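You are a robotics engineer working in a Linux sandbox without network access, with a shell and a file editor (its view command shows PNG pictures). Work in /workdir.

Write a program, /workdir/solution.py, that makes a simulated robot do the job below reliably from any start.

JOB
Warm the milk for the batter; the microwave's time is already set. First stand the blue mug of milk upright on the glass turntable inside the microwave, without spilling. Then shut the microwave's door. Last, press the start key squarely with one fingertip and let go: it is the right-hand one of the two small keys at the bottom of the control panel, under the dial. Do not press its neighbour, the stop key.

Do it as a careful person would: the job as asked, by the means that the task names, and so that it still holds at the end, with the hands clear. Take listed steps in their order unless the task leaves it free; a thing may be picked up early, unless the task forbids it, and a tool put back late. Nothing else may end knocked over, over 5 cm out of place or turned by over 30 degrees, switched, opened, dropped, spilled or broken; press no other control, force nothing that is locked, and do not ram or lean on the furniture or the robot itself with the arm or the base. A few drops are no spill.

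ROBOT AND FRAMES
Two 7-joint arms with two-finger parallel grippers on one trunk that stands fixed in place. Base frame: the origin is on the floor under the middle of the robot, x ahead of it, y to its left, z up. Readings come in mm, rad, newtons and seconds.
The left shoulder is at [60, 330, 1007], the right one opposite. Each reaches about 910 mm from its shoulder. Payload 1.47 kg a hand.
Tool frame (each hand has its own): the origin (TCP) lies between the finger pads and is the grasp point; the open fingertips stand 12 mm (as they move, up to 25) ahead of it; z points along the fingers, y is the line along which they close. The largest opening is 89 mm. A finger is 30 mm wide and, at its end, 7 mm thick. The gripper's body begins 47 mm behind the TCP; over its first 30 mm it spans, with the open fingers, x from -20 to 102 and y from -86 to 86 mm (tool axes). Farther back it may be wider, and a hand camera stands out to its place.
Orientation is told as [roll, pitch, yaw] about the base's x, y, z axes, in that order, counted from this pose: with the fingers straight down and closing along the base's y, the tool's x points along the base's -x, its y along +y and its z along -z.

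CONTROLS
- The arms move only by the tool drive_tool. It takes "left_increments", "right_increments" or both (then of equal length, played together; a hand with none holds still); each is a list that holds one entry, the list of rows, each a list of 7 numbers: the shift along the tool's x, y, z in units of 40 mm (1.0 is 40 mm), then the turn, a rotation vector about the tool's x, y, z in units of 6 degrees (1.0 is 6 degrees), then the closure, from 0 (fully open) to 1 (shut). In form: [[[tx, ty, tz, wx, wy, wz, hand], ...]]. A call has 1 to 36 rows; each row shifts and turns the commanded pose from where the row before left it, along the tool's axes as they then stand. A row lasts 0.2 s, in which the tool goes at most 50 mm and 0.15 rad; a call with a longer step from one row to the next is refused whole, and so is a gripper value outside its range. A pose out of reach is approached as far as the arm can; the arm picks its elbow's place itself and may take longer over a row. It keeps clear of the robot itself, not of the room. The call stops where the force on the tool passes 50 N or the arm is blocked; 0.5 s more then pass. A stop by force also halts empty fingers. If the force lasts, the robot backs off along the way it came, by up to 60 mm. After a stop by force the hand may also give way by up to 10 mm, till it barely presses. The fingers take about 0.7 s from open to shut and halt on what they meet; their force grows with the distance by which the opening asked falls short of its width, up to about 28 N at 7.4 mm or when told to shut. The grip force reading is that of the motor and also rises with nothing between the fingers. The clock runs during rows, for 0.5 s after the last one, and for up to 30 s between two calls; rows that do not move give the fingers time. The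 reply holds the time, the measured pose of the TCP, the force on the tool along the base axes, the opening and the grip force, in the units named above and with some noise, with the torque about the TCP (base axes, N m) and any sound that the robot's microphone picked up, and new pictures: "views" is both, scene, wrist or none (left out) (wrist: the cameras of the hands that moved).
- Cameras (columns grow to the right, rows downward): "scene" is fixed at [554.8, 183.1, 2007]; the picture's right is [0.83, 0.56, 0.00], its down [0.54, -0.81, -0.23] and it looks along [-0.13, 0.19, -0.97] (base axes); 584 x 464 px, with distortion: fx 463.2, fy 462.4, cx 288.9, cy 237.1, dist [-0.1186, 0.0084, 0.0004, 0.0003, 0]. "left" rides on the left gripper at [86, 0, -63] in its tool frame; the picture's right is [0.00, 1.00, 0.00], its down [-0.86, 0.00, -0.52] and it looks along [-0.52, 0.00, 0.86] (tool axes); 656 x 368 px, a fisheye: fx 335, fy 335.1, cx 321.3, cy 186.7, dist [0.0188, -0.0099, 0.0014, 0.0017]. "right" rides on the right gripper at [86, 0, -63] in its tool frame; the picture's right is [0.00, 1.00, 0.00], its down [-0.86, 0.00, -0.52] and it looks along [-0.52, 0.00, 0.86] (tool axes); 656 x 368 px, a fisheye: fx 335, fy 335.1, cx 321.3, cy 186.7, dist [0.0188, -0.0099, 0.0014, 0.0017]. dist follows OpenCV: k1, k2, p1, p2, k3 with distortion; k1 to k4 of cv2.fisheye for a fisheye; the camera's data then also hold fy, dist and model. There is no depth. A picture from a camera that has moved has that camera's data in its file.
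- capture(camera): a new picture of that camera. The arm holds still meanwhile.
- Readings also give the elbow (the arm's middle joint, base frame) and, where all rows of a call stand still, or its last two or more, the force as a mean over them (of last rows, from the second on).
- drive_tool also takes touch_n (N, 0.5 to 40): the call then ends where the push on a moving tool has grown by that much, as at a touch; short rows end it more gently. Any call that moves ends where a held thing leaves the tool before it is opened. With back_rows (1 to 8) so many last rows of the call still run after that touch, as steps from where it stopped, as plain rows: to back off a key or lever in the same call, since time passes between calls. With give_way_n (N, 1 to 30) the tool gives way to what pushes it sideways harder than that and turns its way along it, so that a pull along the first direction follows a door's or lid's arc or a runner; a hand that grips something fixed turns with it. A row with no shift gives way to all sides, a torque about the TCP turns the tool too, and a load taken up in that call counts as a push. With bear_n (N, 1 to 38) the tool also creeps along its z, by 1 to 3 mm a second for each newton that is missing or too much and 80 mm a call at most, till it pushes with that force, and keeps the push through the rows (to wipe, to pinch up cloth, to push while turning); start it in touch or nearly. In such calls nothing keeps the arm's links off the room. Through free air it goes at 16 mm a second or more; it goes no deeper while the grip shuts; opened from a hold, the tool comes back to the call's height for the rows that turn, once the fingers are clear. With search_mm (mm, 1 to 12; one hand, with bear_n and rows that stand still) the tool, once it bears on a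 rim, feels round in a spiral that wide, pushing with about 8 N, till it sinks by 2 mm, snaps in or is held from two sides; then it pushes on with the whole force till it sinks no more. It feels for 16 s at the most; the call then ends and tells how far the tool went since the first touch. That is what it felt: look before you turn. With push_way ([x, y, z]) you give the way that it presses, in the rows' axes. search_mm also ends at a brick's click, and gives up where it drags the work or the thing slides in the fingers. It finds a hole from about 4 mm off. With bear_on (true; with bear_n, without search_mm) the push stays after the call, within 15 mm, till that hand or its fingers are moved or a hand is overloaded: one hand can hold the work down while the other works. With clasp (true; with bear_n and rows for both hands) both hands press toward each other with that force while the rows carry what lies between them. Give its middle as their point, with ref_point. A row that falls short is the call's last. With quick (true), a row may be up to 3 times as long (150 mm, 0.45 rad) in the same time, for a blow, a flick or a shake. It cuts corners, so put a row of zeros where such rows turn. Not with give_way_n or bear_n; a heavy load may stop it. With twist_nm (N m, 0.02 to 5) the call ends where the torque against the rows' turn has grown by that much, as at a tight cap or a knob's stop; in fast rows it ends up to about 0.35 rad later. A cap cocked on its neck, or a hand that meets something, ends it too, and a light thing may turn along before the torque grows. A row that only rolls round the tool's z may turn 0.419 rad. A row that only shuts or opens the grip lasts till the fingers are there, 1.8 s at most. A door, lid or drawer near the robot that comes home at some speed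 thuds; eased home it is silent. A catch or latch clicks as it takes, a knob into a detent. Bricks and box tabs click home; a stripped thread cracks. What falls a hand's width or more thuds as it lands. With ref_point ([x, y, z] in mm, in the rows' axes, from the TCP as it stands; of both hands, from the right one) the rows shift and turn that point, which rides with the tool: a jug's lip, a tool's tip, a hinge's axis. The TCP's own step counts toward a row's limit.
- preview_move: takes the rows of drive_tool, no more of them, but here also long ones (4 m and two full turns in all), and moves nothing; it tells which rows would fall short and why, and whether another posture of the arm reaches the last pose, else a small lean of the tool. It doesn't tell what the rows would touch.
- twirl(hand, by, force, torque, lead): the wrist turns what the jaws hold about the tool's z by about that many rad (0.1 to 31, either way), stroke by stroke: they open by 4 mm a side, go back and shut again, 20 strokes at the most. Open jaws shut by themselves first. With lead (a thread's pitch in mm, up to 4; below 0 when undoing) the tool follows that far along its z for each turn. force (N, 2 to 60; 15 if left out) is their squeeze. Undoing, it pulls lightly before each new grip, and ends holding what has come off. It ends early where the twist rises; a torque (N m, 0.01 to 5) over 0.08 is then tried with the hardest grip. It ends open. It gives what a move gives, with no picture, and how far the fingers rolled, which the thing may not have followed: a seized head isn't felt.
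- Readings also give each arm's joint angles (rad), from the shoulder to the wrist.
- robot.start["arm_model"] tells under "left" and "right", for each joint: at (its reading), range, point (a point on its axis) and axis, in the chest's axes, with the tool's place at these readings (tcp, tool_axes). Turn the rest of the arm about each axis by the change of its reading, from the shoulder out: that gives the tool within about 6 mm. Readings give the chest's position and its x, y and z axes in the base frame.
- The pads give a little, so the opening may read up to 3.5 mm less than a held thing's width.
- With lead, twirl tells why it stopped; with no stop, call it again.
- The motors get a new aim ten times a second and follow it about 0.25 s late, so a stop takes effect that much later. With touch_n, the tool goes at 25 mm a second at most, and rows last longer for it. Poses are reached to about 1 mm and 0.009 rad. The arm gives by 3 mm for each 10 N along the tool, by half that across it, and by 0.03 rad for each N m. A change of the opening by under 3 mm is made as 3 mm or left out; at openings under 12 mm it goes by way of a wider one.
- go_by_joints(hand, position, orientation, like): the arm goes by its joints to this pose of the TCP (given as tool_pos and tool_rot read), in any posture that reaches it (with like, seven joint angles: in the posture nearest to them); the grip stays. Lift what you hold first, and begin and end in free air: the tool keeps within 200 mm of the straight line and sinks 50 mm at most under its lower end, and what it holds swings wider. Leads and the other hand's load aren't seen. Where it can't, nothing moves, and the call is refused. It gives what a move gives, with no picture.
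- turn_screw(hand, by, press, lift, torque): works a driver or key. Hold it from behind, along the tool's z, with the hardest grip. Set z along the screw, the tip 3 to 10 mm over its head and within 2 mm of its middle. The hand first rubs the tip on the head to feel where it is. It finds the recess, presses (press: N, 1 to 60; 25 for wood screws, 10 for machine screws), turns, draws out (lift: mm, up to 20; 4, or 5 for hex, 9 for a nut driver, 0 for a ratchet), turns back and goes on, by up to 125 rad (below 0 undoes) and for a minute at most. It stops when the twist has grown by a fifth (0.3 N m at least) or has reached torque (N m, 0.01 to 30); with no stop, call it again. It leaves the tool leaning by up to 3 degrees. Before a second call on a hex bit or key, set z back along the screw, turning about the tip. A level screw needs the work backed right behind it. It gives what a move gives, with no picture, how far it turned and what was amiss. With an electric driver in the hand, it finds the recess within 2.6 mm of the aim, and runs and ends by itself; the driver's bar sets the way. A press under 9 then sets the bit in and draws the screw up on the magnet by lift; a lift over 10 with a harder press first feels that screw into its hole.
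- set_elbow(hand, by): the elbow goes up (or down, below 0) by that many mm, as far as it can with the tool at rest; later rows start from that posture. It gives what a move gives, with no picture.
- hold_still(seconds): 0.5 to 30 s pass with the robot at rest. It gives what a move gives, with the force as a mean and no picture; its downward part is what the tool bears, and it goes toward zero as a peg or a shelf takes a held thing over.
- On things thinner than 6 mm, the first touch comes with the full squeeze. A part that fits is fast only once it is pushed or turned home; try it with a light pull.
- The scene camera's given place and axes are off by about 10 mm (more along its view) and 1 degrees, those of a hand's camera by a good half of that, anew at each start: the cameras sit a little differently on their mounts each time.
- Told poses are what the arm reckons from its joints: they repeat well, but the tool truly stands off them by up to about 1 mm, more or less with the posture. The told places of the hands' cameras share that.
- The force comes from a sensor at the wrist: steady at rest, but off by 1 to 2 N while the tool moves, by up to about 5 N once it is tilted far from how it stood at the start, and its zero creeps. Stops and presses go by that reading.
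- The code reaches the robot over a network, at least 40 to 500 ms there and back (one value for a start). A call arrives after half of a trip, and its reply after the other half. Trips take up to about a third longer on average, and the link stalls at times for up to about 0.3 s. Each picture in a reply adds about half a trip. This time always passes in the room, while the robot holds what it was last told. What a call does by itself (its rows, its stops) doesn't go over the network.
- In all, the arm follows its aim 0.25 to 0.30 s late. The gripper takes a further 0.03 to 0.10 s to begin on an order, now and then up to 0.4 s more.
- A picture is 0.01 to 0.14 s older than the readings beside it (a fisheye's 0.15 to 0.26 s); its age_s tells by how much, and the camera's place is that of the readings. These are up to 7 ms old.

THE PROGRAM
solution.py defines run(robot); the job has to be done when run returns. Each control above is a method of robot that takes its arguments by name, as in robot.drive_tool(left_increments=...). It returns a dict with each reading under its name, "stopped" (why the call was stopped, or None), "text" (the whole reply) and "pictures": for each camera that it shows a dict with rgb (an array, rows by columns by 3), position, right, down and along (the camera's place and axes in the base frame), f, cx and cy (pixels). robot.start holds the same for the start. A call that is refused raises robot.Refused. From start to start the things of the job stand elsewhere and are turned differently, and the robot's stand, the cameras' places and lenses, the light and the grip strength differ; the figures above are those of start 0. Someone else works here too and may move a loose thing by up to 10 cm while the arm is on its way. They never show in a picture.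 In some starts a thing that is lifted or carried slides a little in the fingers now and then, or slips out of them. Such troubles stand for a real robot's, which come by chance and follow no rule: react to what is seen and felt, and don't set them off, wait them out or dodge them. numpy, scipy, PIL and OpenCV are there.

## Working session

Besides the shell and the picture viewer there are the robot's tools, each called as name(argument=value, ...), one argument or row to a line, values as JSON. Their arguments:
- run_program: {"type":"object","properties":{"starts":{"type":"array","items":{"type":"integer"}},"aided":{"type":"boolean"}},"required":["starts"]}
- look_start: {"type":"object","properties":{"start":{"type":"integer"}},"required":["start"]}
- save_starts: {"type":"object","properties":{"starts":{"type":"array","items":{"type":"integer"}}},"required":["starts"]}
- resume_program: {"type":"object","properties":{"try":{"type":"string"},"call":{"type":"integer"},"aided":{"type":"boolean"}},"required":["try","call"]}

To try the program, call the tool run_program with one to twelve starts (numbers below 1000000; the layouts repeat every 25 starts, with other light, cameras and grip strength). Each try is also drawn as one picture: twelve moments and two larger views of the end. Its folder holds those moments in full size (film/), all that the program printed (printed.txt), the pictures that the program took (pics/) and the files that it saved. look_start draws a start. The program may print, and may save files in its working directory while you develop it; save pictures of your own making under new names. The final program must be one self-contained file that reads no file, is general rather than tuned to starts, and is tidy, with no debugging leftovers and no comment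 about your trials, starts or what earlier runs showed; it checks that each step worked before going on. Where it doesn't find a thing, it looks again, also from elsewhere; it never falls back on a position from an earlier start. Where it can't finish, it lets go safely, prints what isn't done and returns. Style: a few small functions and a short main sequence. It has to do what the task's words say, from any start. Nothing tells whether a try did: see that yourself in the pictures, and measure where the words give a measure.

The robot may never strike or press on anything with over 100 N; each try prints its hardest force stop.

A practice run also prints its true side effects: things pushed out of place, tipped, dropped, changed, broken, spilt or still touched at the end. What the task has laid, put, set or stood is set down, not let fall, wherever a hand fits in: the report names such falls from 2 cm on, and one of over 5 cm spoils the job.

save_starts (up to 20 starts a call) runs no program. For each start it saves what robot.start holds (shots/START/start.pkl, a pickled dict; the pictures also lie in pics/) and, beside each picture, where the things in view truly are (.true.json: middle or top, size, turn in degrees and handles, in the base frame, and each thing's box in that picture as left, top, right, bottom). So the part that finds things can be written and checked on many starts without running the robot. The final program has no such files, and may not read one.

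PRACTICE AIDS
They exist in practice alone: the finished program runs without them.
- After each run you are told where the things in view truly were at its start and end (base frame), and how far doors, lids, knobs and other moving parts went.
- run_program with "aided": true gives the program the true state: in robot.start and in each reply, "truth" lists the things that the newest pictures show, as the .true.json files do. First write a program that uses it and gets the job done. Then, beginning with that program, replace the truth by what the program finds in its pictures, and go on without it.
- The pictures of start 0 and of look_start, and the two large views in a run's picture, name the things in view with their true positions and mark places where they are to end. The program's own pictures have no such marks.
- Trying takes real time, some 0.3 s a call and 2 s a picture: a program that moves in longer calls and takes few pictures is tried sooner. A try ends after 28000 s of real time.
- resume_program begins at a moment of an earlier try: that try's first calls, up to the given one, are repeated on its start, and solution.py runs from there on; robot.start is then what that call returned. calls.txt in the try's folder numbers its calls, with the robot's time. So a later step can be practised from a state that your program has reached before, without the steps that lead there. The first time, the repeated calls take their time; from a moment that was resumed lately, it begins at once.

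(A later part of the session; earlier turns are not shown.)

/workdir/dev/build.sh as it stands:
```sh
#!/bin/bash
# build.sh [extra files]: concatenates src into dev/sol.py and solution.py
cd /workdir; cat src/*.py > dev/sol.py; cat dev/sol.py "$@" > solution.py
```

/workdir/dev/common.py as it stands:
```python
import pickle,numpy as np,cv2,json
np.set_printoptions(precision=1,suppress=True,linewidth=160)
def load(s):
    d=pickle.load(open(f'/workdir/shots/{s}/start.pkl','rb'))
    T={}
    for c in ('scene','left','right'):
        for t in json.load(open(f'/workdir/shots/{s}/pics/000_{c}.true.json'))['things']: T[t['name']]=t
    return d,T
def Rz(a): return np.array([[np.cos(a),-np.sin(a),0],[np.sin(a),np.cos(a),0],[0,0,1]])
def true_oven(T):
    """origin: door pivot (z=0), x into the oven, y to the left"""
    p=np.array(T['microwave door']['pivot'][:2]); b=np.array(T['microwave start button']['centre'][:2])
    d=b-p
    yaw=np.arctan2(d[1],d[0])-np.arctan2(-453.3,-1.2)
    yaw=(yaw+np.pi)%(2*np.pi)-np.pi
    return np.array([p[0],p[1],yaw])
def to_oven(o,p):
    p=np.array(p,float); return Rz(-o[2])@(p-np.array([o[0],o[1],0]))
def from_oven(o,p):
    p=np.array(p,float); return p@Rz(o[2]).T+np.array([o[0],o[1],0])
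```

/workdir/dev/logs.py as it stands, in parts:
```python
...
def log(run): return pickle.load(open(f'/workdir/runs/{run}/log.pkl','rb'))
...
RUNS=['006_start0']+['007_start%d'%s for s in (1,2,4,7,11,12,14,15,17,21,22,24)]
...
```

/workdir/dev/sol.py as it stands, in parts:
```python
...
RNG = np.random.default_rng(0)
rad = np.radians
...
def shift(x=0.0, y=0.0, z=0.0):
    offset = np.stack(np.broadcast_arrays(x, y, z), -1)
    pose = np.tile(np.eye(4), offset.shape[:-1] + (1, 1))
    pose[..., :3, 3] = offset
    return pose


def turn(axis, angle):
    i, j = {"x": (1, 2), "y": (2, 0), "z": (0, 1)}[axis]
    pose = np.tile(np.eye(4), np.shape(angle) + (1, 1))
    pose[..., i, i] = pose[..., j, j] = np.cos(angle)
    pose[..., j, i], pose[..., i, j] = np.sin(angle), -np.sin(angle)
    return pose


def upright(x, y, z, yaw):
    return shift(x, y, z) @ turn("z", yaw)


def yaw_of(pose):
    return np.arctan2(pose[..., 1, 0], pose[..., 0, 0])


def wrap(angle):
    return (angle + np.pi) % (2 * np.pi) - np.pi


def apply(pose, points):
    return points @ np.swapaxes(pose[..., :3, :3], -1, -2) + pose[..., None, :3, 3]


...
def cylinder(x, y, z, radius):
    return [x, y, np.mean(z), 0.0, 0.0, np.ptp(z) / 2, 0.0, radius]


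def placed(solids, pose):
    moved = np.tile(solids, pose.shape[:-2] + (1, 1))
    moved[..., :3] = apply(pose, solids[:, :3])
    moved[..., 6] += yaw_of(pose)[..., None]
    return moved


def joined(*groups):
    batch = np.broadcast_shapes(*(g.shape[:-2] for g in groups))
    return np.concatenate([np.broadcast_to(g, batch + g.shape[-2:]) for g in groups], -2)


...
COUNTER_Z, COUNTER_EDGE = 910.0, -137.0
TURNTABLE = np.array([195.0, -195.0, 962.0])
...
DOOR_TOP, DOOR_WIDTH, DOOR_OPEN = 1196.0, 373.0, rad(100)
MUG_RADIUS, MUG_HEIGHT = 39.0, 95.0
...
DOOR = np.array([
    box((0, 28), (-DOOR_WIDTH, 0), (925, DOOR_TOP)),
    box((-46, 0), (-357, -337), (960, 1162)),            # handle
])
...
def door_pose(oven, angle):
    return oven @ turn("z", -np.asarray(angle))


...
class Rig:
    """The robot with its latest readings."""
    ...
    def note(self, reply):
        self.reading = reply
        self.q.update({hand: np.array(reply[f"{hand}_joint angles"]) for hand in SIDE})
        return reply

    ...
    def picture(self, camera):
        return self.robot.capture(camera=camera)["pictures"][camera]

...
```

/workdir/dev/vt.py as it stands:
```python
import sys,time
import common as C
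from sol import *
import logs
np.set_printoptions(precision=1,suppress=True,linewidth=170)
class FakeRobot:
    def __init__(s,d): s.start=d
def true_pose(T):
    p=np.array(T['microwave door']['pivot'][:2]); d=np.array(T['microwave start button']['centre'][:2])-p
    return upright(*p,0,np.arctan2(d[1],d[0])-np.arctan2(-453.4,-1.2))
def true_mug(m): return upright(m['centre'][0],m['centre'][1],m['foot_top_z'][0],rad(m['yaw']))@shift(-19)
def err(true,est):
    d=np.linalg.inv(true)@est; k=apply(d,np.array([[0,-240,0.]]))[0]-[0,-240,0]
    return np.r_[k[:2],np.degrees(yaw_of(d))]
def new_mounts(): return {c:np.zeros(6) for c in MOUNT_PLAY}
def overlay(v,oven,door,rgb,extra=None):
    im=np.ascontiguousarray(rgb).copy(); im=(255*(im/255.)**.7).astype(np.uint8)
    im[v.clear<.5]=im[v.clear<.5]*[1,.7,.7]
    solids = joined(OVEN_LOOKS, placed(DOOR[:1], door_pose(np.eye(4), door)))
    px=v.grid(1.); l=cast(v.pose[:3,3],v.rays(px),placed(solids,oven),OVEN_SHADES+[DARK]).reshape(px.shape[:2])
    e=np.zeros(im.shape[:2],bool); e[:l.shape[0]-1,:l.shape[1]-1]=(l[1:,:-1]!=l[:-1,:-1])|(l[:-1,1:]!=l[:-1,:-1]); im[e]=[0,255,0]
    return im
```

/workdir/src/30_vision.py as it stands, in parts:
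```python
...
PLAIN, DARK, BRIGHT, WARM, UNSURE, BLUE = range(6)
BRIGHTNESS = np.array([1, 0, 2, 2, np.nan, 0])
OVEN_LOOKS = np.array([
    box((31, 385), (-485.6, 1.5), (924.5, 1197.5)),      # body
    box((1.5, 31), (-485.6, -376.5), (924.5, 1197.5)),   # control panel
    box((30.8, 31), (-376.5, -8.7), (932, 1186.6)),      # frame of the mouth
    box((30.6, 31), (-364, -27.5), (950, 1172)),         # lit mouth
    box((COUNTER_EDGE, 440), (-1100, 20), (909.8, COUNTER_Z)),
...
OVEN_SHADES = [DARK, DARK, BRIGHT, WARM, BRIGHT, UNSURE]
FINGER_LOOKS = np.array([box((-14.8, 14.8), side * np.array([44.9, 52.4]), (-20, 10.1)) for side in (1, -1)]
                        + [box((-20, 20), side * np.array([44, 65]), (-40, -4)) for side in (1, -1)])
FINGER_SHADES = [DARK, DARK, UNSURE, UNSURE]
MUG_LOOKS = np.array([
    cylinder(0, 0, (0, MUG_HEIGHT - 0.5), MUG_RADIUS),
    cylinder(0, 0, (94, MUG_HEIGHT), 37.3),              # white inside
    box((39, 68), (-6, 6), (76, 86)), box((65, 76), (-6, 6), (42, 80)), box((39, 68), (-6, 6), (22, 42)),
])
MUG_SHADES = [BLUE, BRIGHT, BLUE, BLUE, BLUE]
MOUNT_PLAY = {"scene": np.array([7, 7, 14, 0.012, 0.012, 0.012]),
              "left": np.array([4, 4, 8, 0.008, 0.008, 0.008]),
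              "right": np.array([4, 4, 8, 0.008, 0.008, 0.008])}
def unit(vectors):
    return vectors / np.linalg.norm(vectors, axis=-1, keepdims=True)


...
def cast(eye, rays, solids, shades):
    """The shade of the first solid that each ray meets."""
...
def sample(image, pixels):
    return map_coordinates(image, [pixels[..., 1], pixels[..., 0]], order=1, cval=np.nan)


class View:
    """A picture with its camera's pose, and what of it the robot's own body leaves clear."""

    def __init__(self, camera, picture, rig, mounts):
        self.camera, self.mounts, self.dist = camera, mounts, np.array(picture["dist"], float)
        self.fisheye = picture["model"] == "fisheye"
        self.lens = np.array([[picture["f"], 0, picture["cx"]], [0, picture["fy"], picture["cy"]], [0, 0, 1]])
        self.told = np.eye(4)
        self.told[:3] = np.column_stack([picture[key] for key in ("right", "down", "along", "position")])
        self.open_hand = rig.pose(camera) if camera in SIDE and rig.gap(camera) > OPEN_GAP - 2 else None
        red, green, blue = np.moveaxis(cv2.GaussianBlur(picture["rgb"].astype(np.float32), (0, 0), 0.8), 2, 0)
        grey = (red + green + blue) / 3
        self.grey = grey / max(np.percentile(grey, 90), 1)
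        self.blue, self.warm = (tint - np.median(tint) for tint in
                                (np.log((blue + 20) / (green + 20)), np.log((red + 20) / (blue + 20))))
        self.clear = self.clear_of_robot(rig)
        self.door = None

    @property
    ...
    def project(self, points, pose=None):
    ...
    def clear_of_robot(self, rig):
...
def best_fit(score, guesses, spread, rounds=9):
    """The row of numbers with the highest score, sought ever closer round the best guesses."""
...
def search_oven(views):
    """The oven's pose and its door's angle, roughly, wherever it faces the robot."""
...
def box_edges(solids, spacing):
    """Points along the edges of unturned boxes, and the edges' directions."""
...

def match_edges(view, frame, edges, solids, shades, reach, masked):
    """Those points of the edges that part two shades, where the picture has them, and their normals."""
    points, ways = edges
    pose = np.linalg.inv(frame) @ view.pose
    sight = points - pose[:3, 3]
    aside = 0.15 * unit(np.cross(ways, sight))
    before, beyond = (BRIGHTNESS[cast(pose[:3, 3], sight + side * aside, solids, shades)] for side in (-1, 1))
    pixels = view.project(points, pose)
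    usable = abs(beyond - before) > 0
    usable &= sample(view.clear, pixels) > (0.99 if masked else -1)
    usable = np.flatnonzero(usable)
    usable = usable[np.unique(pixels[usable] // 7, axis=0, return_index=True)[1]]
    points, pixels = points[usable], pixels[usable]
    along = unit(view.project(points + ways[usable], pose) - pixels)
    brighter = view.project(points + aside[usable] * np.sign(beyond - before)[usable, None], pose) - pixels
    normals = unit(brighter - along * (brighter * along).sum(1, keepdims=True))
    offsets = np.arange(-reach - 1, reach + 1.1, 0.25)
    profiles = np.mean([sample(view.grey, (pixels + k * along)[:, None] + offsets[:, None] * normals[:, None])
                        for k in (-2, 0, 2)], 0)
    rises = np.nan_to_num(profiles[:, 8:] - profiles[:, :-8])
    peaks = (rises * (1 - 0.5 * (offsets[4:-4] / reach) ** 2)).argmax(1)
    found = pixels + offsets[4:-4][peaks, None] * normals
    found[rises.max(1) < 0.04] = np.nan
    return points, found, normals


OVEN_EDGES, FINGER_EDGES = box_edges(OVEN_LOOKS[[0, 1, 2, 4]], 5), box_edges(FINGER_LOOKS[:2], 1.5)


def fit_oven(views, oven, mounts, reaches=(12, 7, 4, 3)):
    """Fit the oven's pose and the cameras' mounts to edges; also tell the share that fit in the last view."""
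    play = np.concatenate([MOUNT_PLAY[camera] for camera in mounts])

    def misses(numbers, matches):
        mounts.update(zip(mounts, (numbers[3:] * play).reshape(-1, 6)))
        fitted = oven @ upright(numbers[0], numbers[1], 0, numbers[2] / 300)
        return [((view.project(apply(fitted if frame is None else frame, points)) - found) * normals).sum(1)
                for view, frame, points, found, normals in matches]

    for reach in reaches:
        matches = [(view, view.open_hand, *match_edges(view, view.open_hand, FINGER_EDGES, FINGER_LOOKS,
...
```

```bash
cd /workdir; python3 - <<'EOF'
s=open('src/30_vision.py').read()
head=s[:s.index('def match_edges')]
head=head.replace('''    def __init__(self, camera, picture, rig, mounts):
        self.camera, self.mounts, self.dist = camera, mounts, np.array(picture["dist"], float)
''','''    def __init__(self, camera, picture, rig, mounts):
        self.camera, self.mounts, self.dist = camera, mounts, np.array(picture["dist"], float)
''').replace('''        self.door = None
''','''        self.screens = np.zeros((0, 8))     # the door and the mug, in the oven's frame
''')
tail='''def match_edges(view, frame, edges, solids, shades, reach, masked):
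    """The edges' points that part two shades, where the view has them, their normals and search ranges."""
    points, ways = edges
    pose = np.linalg.inv(frame) @ view.pose
    sight = points - pose[:3, 3]
    aside = 0.1 * unit(np.cross(ways, sight))
    before, beyond = (BRIGHTNESS[cast(pose[:3, 3], sight + side * aside, solids, shades)] for side in (-1, 1))
    pixels = view.project(points, pose)
    usable = np.flatnonzero((abs(beyond - before) > 0) & (sample(view.clear, pixels) > (0.99 if masked else -1)))
    usable = usable[np.unique(pixels[usable] // 7, axis=0, return_index=True)[1]]
    points, pixels = points[usable], pixels[usable]
    along = unit(view.project(points + ways[usable], pose) - pixels)
    brighter = view.project(points + aside[usable] * np.sign(beyond - before)[usable, None], pose) - pixels
    normals = unit(brighter - along * (brighter * along).sum(1, keepdims=True))
    ranges = np.clip(reach * view.lens[0, 0] / np.linalg.norm(sight[usable], axis=1), 2 + reach / 5, 30)
    shares = np.linspace(-1, 1, 61)
    tried = pixels[:, None] + shares[:, None] * (ranges[:, None] * normals)[:, None]
    rises = np.nan_to_num(np.mean([sample(view.grey, tried + (k * along + normals)[:, None])
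                                   - sample(view.grey, tried + (k * along - normals)[:, None])
                                   for k in (-2, 0, 2)], 0))
    found = tried[np.arange(len(tried)), (rises * (1 - 0.5 * shares ** 2)).argmax(1)]
    found[rises.max(1) < 0.03] = np.nan
    return points, found, normals, ranges


OVEN_EDGES, FINGER_EDGES = box_edges(OVEN_LOOKS[[0, 1, 2, 4]], 4), box_edges(FINGER_LOOKS[:2], 1.5)


def fit_oven(views, oven, mounts, reaches):
    """Fit the oven's pose and the cameras' mounts to edges, sought within ever fewer mm.

    Also tells for each view what share of the oven's edges lie where they should.
    """
    play = np.concatenate([MOUNT_PLAY[camera] for camera in mounts])
    moved = lambda numbers: oven @ upright(numbers[0], numbers[1], 0, numbers[2] / 300)

    def misses(numbers):
        mounts.update(zip(mounts, (numbers[3:] * play).reshape(-1, 6)))
        return [((view.project(apply(moved(numbers) if frame is None else frame, points)) - found)
                 * normals).sum(1) / ranges for view, frame, points, found, normals, ranges in matches]

    def costs(numbers):
        ratios = np.nan_to_num(np.concatenate(misses(numbers))) / 0.3
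        return np.r_[0.4 * np.sign(ratios) * np.sqrt(np.log1p(ratios ** 2)), numbers[:3] / 200, numbers[3:]]

    for reach in reaches:
        matches = [(view, None, *match_edges(view, oven, OVEN_EDGES, joined(OVEN_LOOKS, view.screens),
                                             OVEN_SHADES + [UNSURE] * len(view.screens), reach, True))
                   for view in views]
        matches += [(view, view.open_hand, *match_edges(view, view.open_hand, FINGER_EDGES, FINGER_LOOKS,
                                                        FINGER_SHADES, reach / 2, False))
                    for view in views if view.open_hand is not None]
        start = np.r_[0, 0, 0, np.concatenate(list(mounts.values())) / play]
        numbers = least_squares(costs, start, max_nfev=8).x
        shares = [(abs(some) < 0.6).sum() / max(len(some), 15) for some in misses(numbers)[:len(views)]]
        oven = moved(numbers)
    return oven, shares


def screens(oven, door, mug):
    """The door and the mug in the oven's frame, grown by as much as they may be misjudged."""
    solids = [placed(DOOR, door_pose(np.eye(4), door)) + [0, 0, 0, 8, 8, 4, 0, 0]]
    if mug is not None:
        solids.append(placed(np.array([cylinder(0, 0, (0, MUG_HEIGHT + 8), 60)]), np.linalg.inv(oven) @ mug))
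    return joined(*solids)


def blue_match(view, mugs, spacing, under_lamp=False):
    """How well the blue in a view agrees with mugs at these poses, from -1 to 1."""
    eye = view.pose[:3, 3]
    middles = mugs[:, :3, 3] + [0, 0, MUG_HEIGHT / 2]
    across = unit(np.cross(middles - eye, view.pose[:3, 1]))
    down = unit(np.cross(middles - eye, across))
    a, b = np.mgrid[-90:90:spacing, -90:90:spacing].reshape(2, -1, 1)
    near = np.hypot(a, b)[:, 0] < 90
    points = middles[:, None] + a[near] * across[:, None] + b[near] * down[:, None]
    pixels = view.project(points)
    clear = sample(view.clear, pixels) > 0.5
    seen = np.clip(np.nan_to_num(sample(view.blue, pixels)), -1 if under_lamp else 0.02, 0.2)
    expected = cast(eye, points - eye, placed(MUG_LOOKS, mugs), MUG_SHADES) == BLUE
    seen, expected = (clear * (values - (clear * values).sum(1, keepdims=True) / (clear.sum(1, keepdims=True) + 1))
                      for values in (seen, expected))
    return (seen * expected).mean(1) / np.sqrt(((seen ** 2).mean(1) + 0.0004) * ((expected ** 2).mean(1) + 0.02))


def rim_match(view, mugs, width):
    """How clearly the white rims of mugs at these poses stand out in a view, from -1 to 1."""
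    angles = np.linspace(0, 2 * np.pi, 60, endpoint=False)
    circle = np.c_[np.cos(angles), np.sin(angles), 0 * angles]
    rims = mugs @ shift(z=RIM_HEIGHT)
    inner, outer = (sample(view.white, view.project(apply(rims, circle * (RIM_RADIUS + side * width))))
                    for side in (-1, 1))
    return np.clip(np.nan_to_num(inner - outer) / 0.4, -1, 1).mean(1)


def refine_mug(view, mug, turns, under_lamp=False):
    """The best pose of a standing mug near a guess and so turned from it, and its match, up to 2."""
    mugs = lambda rows: mug @ upright(rows[..., 0], rows[..., 1], 0, rows[..., 2])
    width = np.linalg.norm(view.pose[:3, 3] - mug[:3, 3]) / 250
    guesses = np.c_[RNG.normal(0, 6, (200, 2)), RNG.uniform(-turns, turns, 200)]
    row, match = best_fit(lambda rows: blue_match(view, mugs(rows), 4, under_lamp) + rim_match(view, mugs(rows), width),
                          guesses, (4, 4, turns / 8), 7)
    return mugs(row), match


def search_mug(view, oven, under_lamp):
    """The pose of the mug on the counter, or else in the oven, and its match, up to 2."""
    floor = TURNTABLE[2] if under_lamp else COUNTER_Z
    low, high = ((30, -345), (345, -45)) if under_lamp else ((COUNTER_EDGE, -1300), (120, 20))
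    mugs = lambda rows: oven @ upright(rows[..., 0], rows[..., 1], floor, rows[..., 2])
    spots = RNG.uniform(low, high, (4000, 2))
    pixels = view.project(apply(oven, np.c_[spots, floor + RNG.uniform(30, 90, len(spots))]))
    blueness = np.nan_to_num(sample(view.blue, pixels), nan=-1) - (sample(view.clear, pixels) < 0.5)
    spots = np.repeat(spots[np.argsort(-blueness)[:100]], 25, 0)
    guesses = np.c_[RNG.normal(spots, 30), RNG.uniform(-np.pi, np.pi, len(spots))]
    row, _ = best_fit(lambda rows: blue_match(view, mugs(rows), 9, under_lamp), guesses, (14, 14, 1.2), 5)
    return refine_mug(view, mugs(row), np.pi, under_lamp)


def slide_of(view, mug, tool):
    """How far a held mug's rim has sunk and how far it has tilted from a pose, and the rim's match."""
    grip = upright(*(mug[:3, 3] + [0, 0, RIM_HEIGHT]), yaw_of(tool @ turn("z", np.pi / 2)))
    mugs = lambda rows: grip @ shift(*rows[:, :3].T) @ turn("x", rows[:, 3]) @ shift(z=-RIM_HEIGHT)
    guesses = RNG.uniform((-4, -12, -30, -0.3), (4, 12, 8, 0.3), (9000, 4))
    row, _ = best_fit(lambda rows: rim_match(view, mugs(rows), 1.2), guesses, (2, 2, 3, 0.06), 4)
    row, match = best_fit(lambda rows: rim_match(view, mugs(rows), 0.6), row[None], (1, 1, 1, 0.02), 6)
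    return -row[2], abs(row[3]), match


def display_patch(view, oven):
    """The clock on the control panel, seen head on and scaled to unit length."""
    y, z = np.mgrid[-470:-392:1.0, 1135:1170:1.0].reshape(2, -1)
    patch = np.nan_to_num(sample(view.grey, view.project(apply(oven, np.c_[1.5 + 0 * y, y, z]))))
    return (patch - patch.mean()) / (np.linalg.norm(patch - patch.mean()) + 1e-9)
'''
head=head.replace('MUG_SHADES = [BLUE, BRIGHT, BLUE, BLUE, BLUE]\n','MUG_SHADES = [BLUE, BRIGHT, BLUE, BLUE, BLUE]\nRIM_RADIUS, RIM_HEIGHT = 38.0, 94.5\n')
head=head.replace('''        self.clear = self.clear_of_robot(rig)
''','''        self.white = np.log(self.grey + 0.15) - 2 * self.blue
        self.clear = self.clear_of_robot(rig)
''').replace('[4, 4, 8, 0.008','[4, 4, 9, 0.008')
open('src/30_vision.py','w').write(head+tail)
EOF
cat > dev/v2.py <<'EOF'
from vt import *
def sequence(run):
    L=logs.log(run); rig=Rig(FakeRobot(L[0][3])); T={}
    for i,(m,tag,k,rep) in enumerate(L):
        if 't' in rep: rig.note(rep)
        for t in rep.get('truth',[]): T[t['name']]=t
        for c,p in rep.get('pictures',{}).items(): yield i,tag,c,p,rig,T
if __name__=='__main__':
  for run in [logs.RUNS[int(a)] for a in sys.argv[1:]]:
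    M=new_mounts(); V=[]; o=None; print(run); rims=[]
    for i,tag,c,p,rig,T in sequence(run):
        v=View(c,p,rig,M); door=rad(T['microwave door']['now']) if 'microwave door' in T else DOOR_OPEN
        if i==0:
            V.append(v)
            if len(V)==3:
                o,d=search_oven(V); tr=true_pose(T)
                for v in V: v.screens=screens(o,d,None)
                o,sh=fit_oven(V,o,M,(25,14,8,5,3)); print('   start',err(tr,o),np.round(sh,2).tolist())
            continue
        out=''; tm=true_mug(T['mug']); v.screens=screens(o,door,tm)
        if tag in('rest','survey','mugtop','pregrasp','inside','shut','prekey'):
            V.append(v); t=time.time(); o,sh=fit_oven(V,o,M,(12,7,4,3)); out='oven %s %.2f'%(err(tr,o),sh[-1])
        if tag in('rest','mugtop','pregrasp','inside'):
            m,q=search_mug(v,o,tag=='inside') if tag!='pregrasp' else refine_mug(v,tm@shift(2,2),0); out+=' mug %s yaw %.0f q %.2f'%(m[:2,3]-tm[:2,3],np.degrees(wrap(yaw_of(m)-yaw_of(tm))),q)
        if tag in('held','lifted','front','hover') and rig.pose(c)[2,2]>-.5:
            a,b,q=slide_of(v,tm,rig.pose(c)); rims.append('%.1f/%.0f/%.2f'%(a,np.degrees(b),q))
        if out: print('  ',i,tag,c[0],out,flush=True)
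    print('   rims',*rims)
EOF
dev/build.sh dev/spy.py dev/probe1.py; cd dev; export OMP_NUM_THREADS=1; (python3 v2.py 0 1 2 3 4 5 6 > o1.txt 2>&1 &  python3 v2.py 7 8 9 10 11 12 > o2.txt 2>&1; wait); cat o1.txt o2.txt
```

```text
006_start0
   start [-0.2 -3.5  0.5] [0.95, 0.99, 0.99]
   10 rest s oven [-0.3 -3.2  0.5] 0.96 mug [ 97.1 -16.8] yaw 36 q 0.38
   14 survey r oven [-0.4  1.2  0.7] 0.94
   17 mugtop r oven [-0.4  0.6  0.3] 0.90 mug [0.1 0.6] yaw 0 q 1.76
   27 pregrasp l oven [-0.4 -0.2  0.3] 0.38 mug [3.2 3.4] yaw 0 q 1.26
   44 inside l oven [0.7 0.8 0.3] 0.98 mug [-2.6 -0.8] yaw -164 q 1.05
   75 shut r oven [0.3 0.8 0.3] 0.89
   85 prekey l oven [0.4 0.5 0.3] 1.00
   rims -2.8/1/0.74 -3.4/2/0.77 -3.4/2/0.71 -3.0/2/0.63
007_start1
   start [-0.7  0.8  0. ] [0.99, 0.94, 0.96]
   9 rest s oven [-1. -0.  0.] 0.99 mug [ 2.2 -2.4] yaw 7 q 0.98
   12 survey l oven [-0.3 -2.6 -0.1] 0.97
   23 mugtop r oven [ 0.7 -1.5  0. ] 0.90 mug [0.5 0.7] yaw 2 q 1.55
   31 pregrasp r oven [ 1.1 -0.5  0.1] 0.90 mug [0.3 1.1] yaw 0 q 1.31
   57 mugtop l oven [ 0.3 -1.5  0.2] 0.97 mug [ 0.3 -0.7] yaw -1 q 1.56
   69 pregrasp r oven [ 0.6 -1.8  0.1] 0.94 mug [ 1.4 -1.6] yaw 0 q 1.38
   93 inside r oven [ 0.3 -1.9  0.1] 0.96 mug [-3.1  3.3] yaw -8 q 0.99
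   124 shut l oven [ 0.3 -1.7  0.1] 0.87
   137 prekey r oven [ 0.4 -1.2  0.1] 1.00
   rims -1.6/1/0.64 -1.8/0/0.57 -1.8/0/0.64 -1.5/0/0.59
007_start2
   start [ 1.2  4.8 -0.2] [0.93, 0.85, 0.8]
   10 rest s oven [ 1.1  5.  -0.2] 0.93 mug [-1.9  9.5] yaw 4 q 0.95
   17 survey l oven [ 1.6 -1.3 -0.2] 0.96
   22 mugtop l oven [ 1.6 -1.7 -0. ] 0.95 mug [-0.7 -1.6] yaw -1 q 1.57
   27 pregrasp l oven [ 1.5 -1.   0.1] 0.64 mug [1.2 0.2] yaw 0 q 1.15
   55 mugtop r oven [ 1.8 -1.1  0.2] 0.99 mug [ 2.7 -0. ] yaw -4 q 1.56
   66 pregrasp l oven [ 1.7 -1.3  0.2] 0.97 mug [1.5 1. ] yaw 0 q 1.43
   82 inside l oven [ 1.5 -1.2  0.3] 0.96 mug [0.2 0.7] yaw -158 q 1.04
   108 shut l oven [ 1.5 -1.2  0.2] 0.92
   121 prekey r oven [ 1.5 -1.2  0.2] 1.00
   rims -2.4/2/0.75 -2.5/3/0.73 -2.0/2/0.71 -2.7/2/0.65
007_start4
   start [2.3 6.9 0.2] [0.84, 0.75, 0.92]
   11 rest s oven [2.5 5.  0.2] 0.80 mug [295.4 271. ] yaw 19 q -0.01
   18 survey l oven [0.1 0.6 0.3] 0.97
   20 mugtop l oven [1.1 0.3 0.4] 0.95 mug [ 2.5 -1.1] yaw -1 q 1.62
   25 pregrasp l oven [ 0.9 -0.   0.4] 0.97 mug [ 1.7 -1. ] yaw 0 q 1.28
   41 inside l oven [ 0.8 -0.2  0.4] 0.97 mug [2.3 0.3] yaw -122 q 1.07
   rims -1.9/1/0.77 -3.2/3/0.59 -3.4/2/0.58 -3.4/0/0.63
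007_start7
   start [ 3.   0.4 -0.2] [0.95, 0.81, 0.95]
   9 rest s oven [ 2.8  0.3 -0.2] 0.95 mug [3.7 2.9] yaw 0 q 0.91
   13 survey l oven [-0.6 -0.5 -0.1] 0.96
   19 mugtop r oven [-0.4 -0.6  0.2] 0.89 mug [-0.4  0.3] yaw 1 q 1.60
   23 pregrasp r oven [-0.3 -0.5  0.2] 0.60 mug [-0.3 -0.5] yaw 0 q 1.44
   47 mugtop l oven [ 0.4 -0.4  0.1] 0.99 mug [ 0.9 -0.3] yaw 71 q 1.53
   51 pregrasp l oven [ 0.5 -0.6  0.1] 0.96 mug [ 1.6 -0.4] yaw 0 q 1.25
   67 inside l oven [ 0.2 -0.6  0.2] 0.99 mug [-2.9 -0.4] yaw -111 q 1.02
   99 shut r oven [ 0.2 -0.6  0.2] 0.89
   103 prekey r oven [ 0.2 -0.6  0.2] 1.00
   rims -0.8/2/0.71 -1.7/1/0.71 -1.7/1/0.78 -3.3/0/0.78
007_start11
   start [ 1.3 -1.   0.2] [0.89, 0.89, 0.96]
   9 rest s oven [ 1.4 -1.1  0.2] 0.89 mug [  2.7 -15.5] yaw 5 q 0.61
   16 survey l oven [ 1.3 -0.9  0.1] 0.97
   28 mugtop r oven [1.5 0.1 0.2] 0.99 mug [0.7 1.9] yaw -116 q 1.50
   43 pregrasp l oven [ 1.6 -0.2  0.1] 0.92 mug [0.8 0. ] yaw 0 q 1.26
   59 inside l oven [ 1.6 -0.1  0.2] 0.97 mug [-0.   3.1] yaw 3 q 1.01
   85 shut l oven [ 1.8 -0.3  0.1] 0.44
   100 prekey r oven [ 1.8 -0.4  0.1] 1.00
   rims -1.2/3/0.73 -1.3/3/0.72 -1.9/1/0.73 -2.4/1/0.74
007_start12
   start [2.1 1.2 0.1] [0.82, 0.95, 0.82]
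   10 rest s oven [1.8 1.3 0.1] 0.82 mug [ 1.6 -3.5] yaw 1 q 0.78
   13 survey l oven [ 0.9 -0.3 -0. ] 0.98
   17 mugtop l oven [ 0.8 -0.8 -0.1] 0.98 mug [0.7 0.3] yaw 5 q 1.50
   28 pregrasp r oven [ 1.  -0.5  0. ] 0.87 mug [0.2 0.3] yaw 0 q 1.39
   rims
007_start14
   start [ 1.5 -1.3  0. ] [0.87, 0.88, 0.97]
   10 rest s oven [ 1.4 -1.3  0. ] 0.93 mug [ 0.9 -0.5] yaw 6 q 1.37
   14 survey l oven [ 0.1 -1.9 -0.1] 0.96
   22 mugtop r oven [ 1.3 -1.  -0.1] 0.99 mug [-0.5  0.6] yaw -142 q 1.50
   29 pregrasp r oven [ 1.4 -1.   0. ] 0.87 mug [-0.  -0.4] yaw 0 q 1.33
   rims
007_start15
   start [ 1.4 -2.5 -0.1] [0.92, 0.89, 0.94]
   10 rest s oven [ 1.4 -2.8 -0.1] 0.93 mug [3.1 3.1] yaw -3 q 0.82
   13 survey l oven [ 0.  -3.9 -0.2] 0.96
   17 mugtop l oven [ 0.5 -3.5 -0.2] 0.24 mug [ 4.4 -0.8] yaw 2 q 1.48
   29 pregrasp r oven [ 1.3 -3.8 -0.1] 0.68 mug [ 0.6 -0.8] yaw 0 q 1.29
   47 inside r oven [ 1.9 -3.1 -0. ] 0.98 mug [ 4.3 -1.7] yaw -62 q 0.98
   100 shut l oven [ 1.8 -3.  -0.1] 0.81
   113 prekey r oven [ 1.7 -2.7  0.1] 1.00
   rims -1.5/1/0.55 -2.3/0/0.56 -3.0/1/0.57 -2.2/1/0.56
007_start17
   start [ 1.1 -1.5  0.2] [0.69, 0.93, 0.98]
   11 rest s oven [ 1.  -1.5  0.2] 0.74 mug [0.6 6.1] yaw 3 q 0.63
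   22 mugtop l oven [ 0.5 -1.6  0.1] 0.99 mug [1.4 1.2] yaw -3 q 1.67
   25 pregrasp l oven [ 0.5 -1.8 -0. ] 0.99 mug [0.9 1.7] yaw 0 q 1.25
   41 inside l oven [ 0.5 -1.8 -0. ] 0.99 mug [0.3 1.3] yaw 0 q 1.01
   rims -1.1/1/0.57 -2.5/0/0.54 -1.8/0/0.58 -1.3/1/0.67
007_start21
   start [2.  8.2 0.1] [0.96, 0.74, 0.79]
   10 rest s oven [ 1.7 10.2  0.1] 0.97 mug [ 0.8 14.3] yaw 3 q 1.02
   14 survey r oven [ 1.5 10.6  0.1] 0.85
   18 mugtop r oven [0.3 0.1 0.2] 0.98 mug [-0.7  1.1] yaw 2 q 1.64
   33 mugtop r oven [ 0.5 -0.1  0.2] 0.91 mug [0.1 0.5] yaw 1 q 1.61
   38 pregrasp r oven [ 0.9 -0.8  0.1] 0.87 mug [-0.4  0.1] yaw 0 q 1.53
   63 mugtop l oven [ 1.1 -0.9  0.1] 0.97 mug [ 1.4 -0.6] yaw -4 q 1.36
   69 pregrasp l oven [ 1.2 -1.1  0.1] 0.92 mug [ 0.6 -0.3] yaw 0 q 1.26
   96 mugtop r oven [ 1.1 -1.2  0.1] 0.96 mug [ 2.  -0.1] yaw -0 q 1.53
   111 pregrasp l oven [ 1.4 -0.7  0.1] 0.94 mug [ 1.8 -0.3] yaw 0 q 1.40
   128 inside l oven [ 1.3 -1.1  0.1] 0.98 mug [ 1.3 -1. ] yaw -130 q 1.02
   157 shut l oven [ 1.3 -0.9  0.1] 0.88
   169 prekey r oven [ 1.3 -0.7  0.1] 1.00
   rims -2.1/1/0.73 -2.1/1/0.76 -1.9/1/0.65 -4.1/1/0.67
007_start22
   start [ 1.1 -1.8  0.3] [0.97, 0.92, 0.95]
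   10 rest s oven [ 1.  -1.8  0.3] 0.97 mug [ 5.9 -1.9] yaw -5 q 0.73
   31 mugtop r oven [1.1 0.2 0.4] 0.99 mug [3.  1.1] yaw -2 q 1.60
   36 pregrasp r oven [ 1.3 -0.   0.4] 0.99 mug [ 2.7 -0.6] yaw 0 q 1.48
   52 inside r oven [ 1.6 -0.4  0.2] 0.97 mug [ 0.1 -1.7] yaw 69 q 0.98
   rims -0.9/1/0.88 -5.3/2/0.89 -3.3/1/0.74 -4.2/2/0.70
007_start24
   start [-1.5  0.5  0.3] [0.95, 0.82, 0.91]
   10 rest s oven [-1.6  0.6  0.2] 0.92 mug [-0.7  3.2] yaw -5 q 1.28
   29 mugtop l oven [ 0.3 -1.4  0.2] 0.70 mug [1.7 2.9] yaw 3 q 1.61
   34 pregrasp l oven [-0.2 -5.2  0.3] 0.62 mug [2. 0.] yaw 0 q 1.33
   51 inside l oven [ 0.3 -1.8  0.2] 0.98 mug [0.1 4.2] yaw -5 q 1.03
   rims -2.0/0/0.73 -2.1/1/0.67 -2.4/0/0.75 -5.6/11/0.20
```

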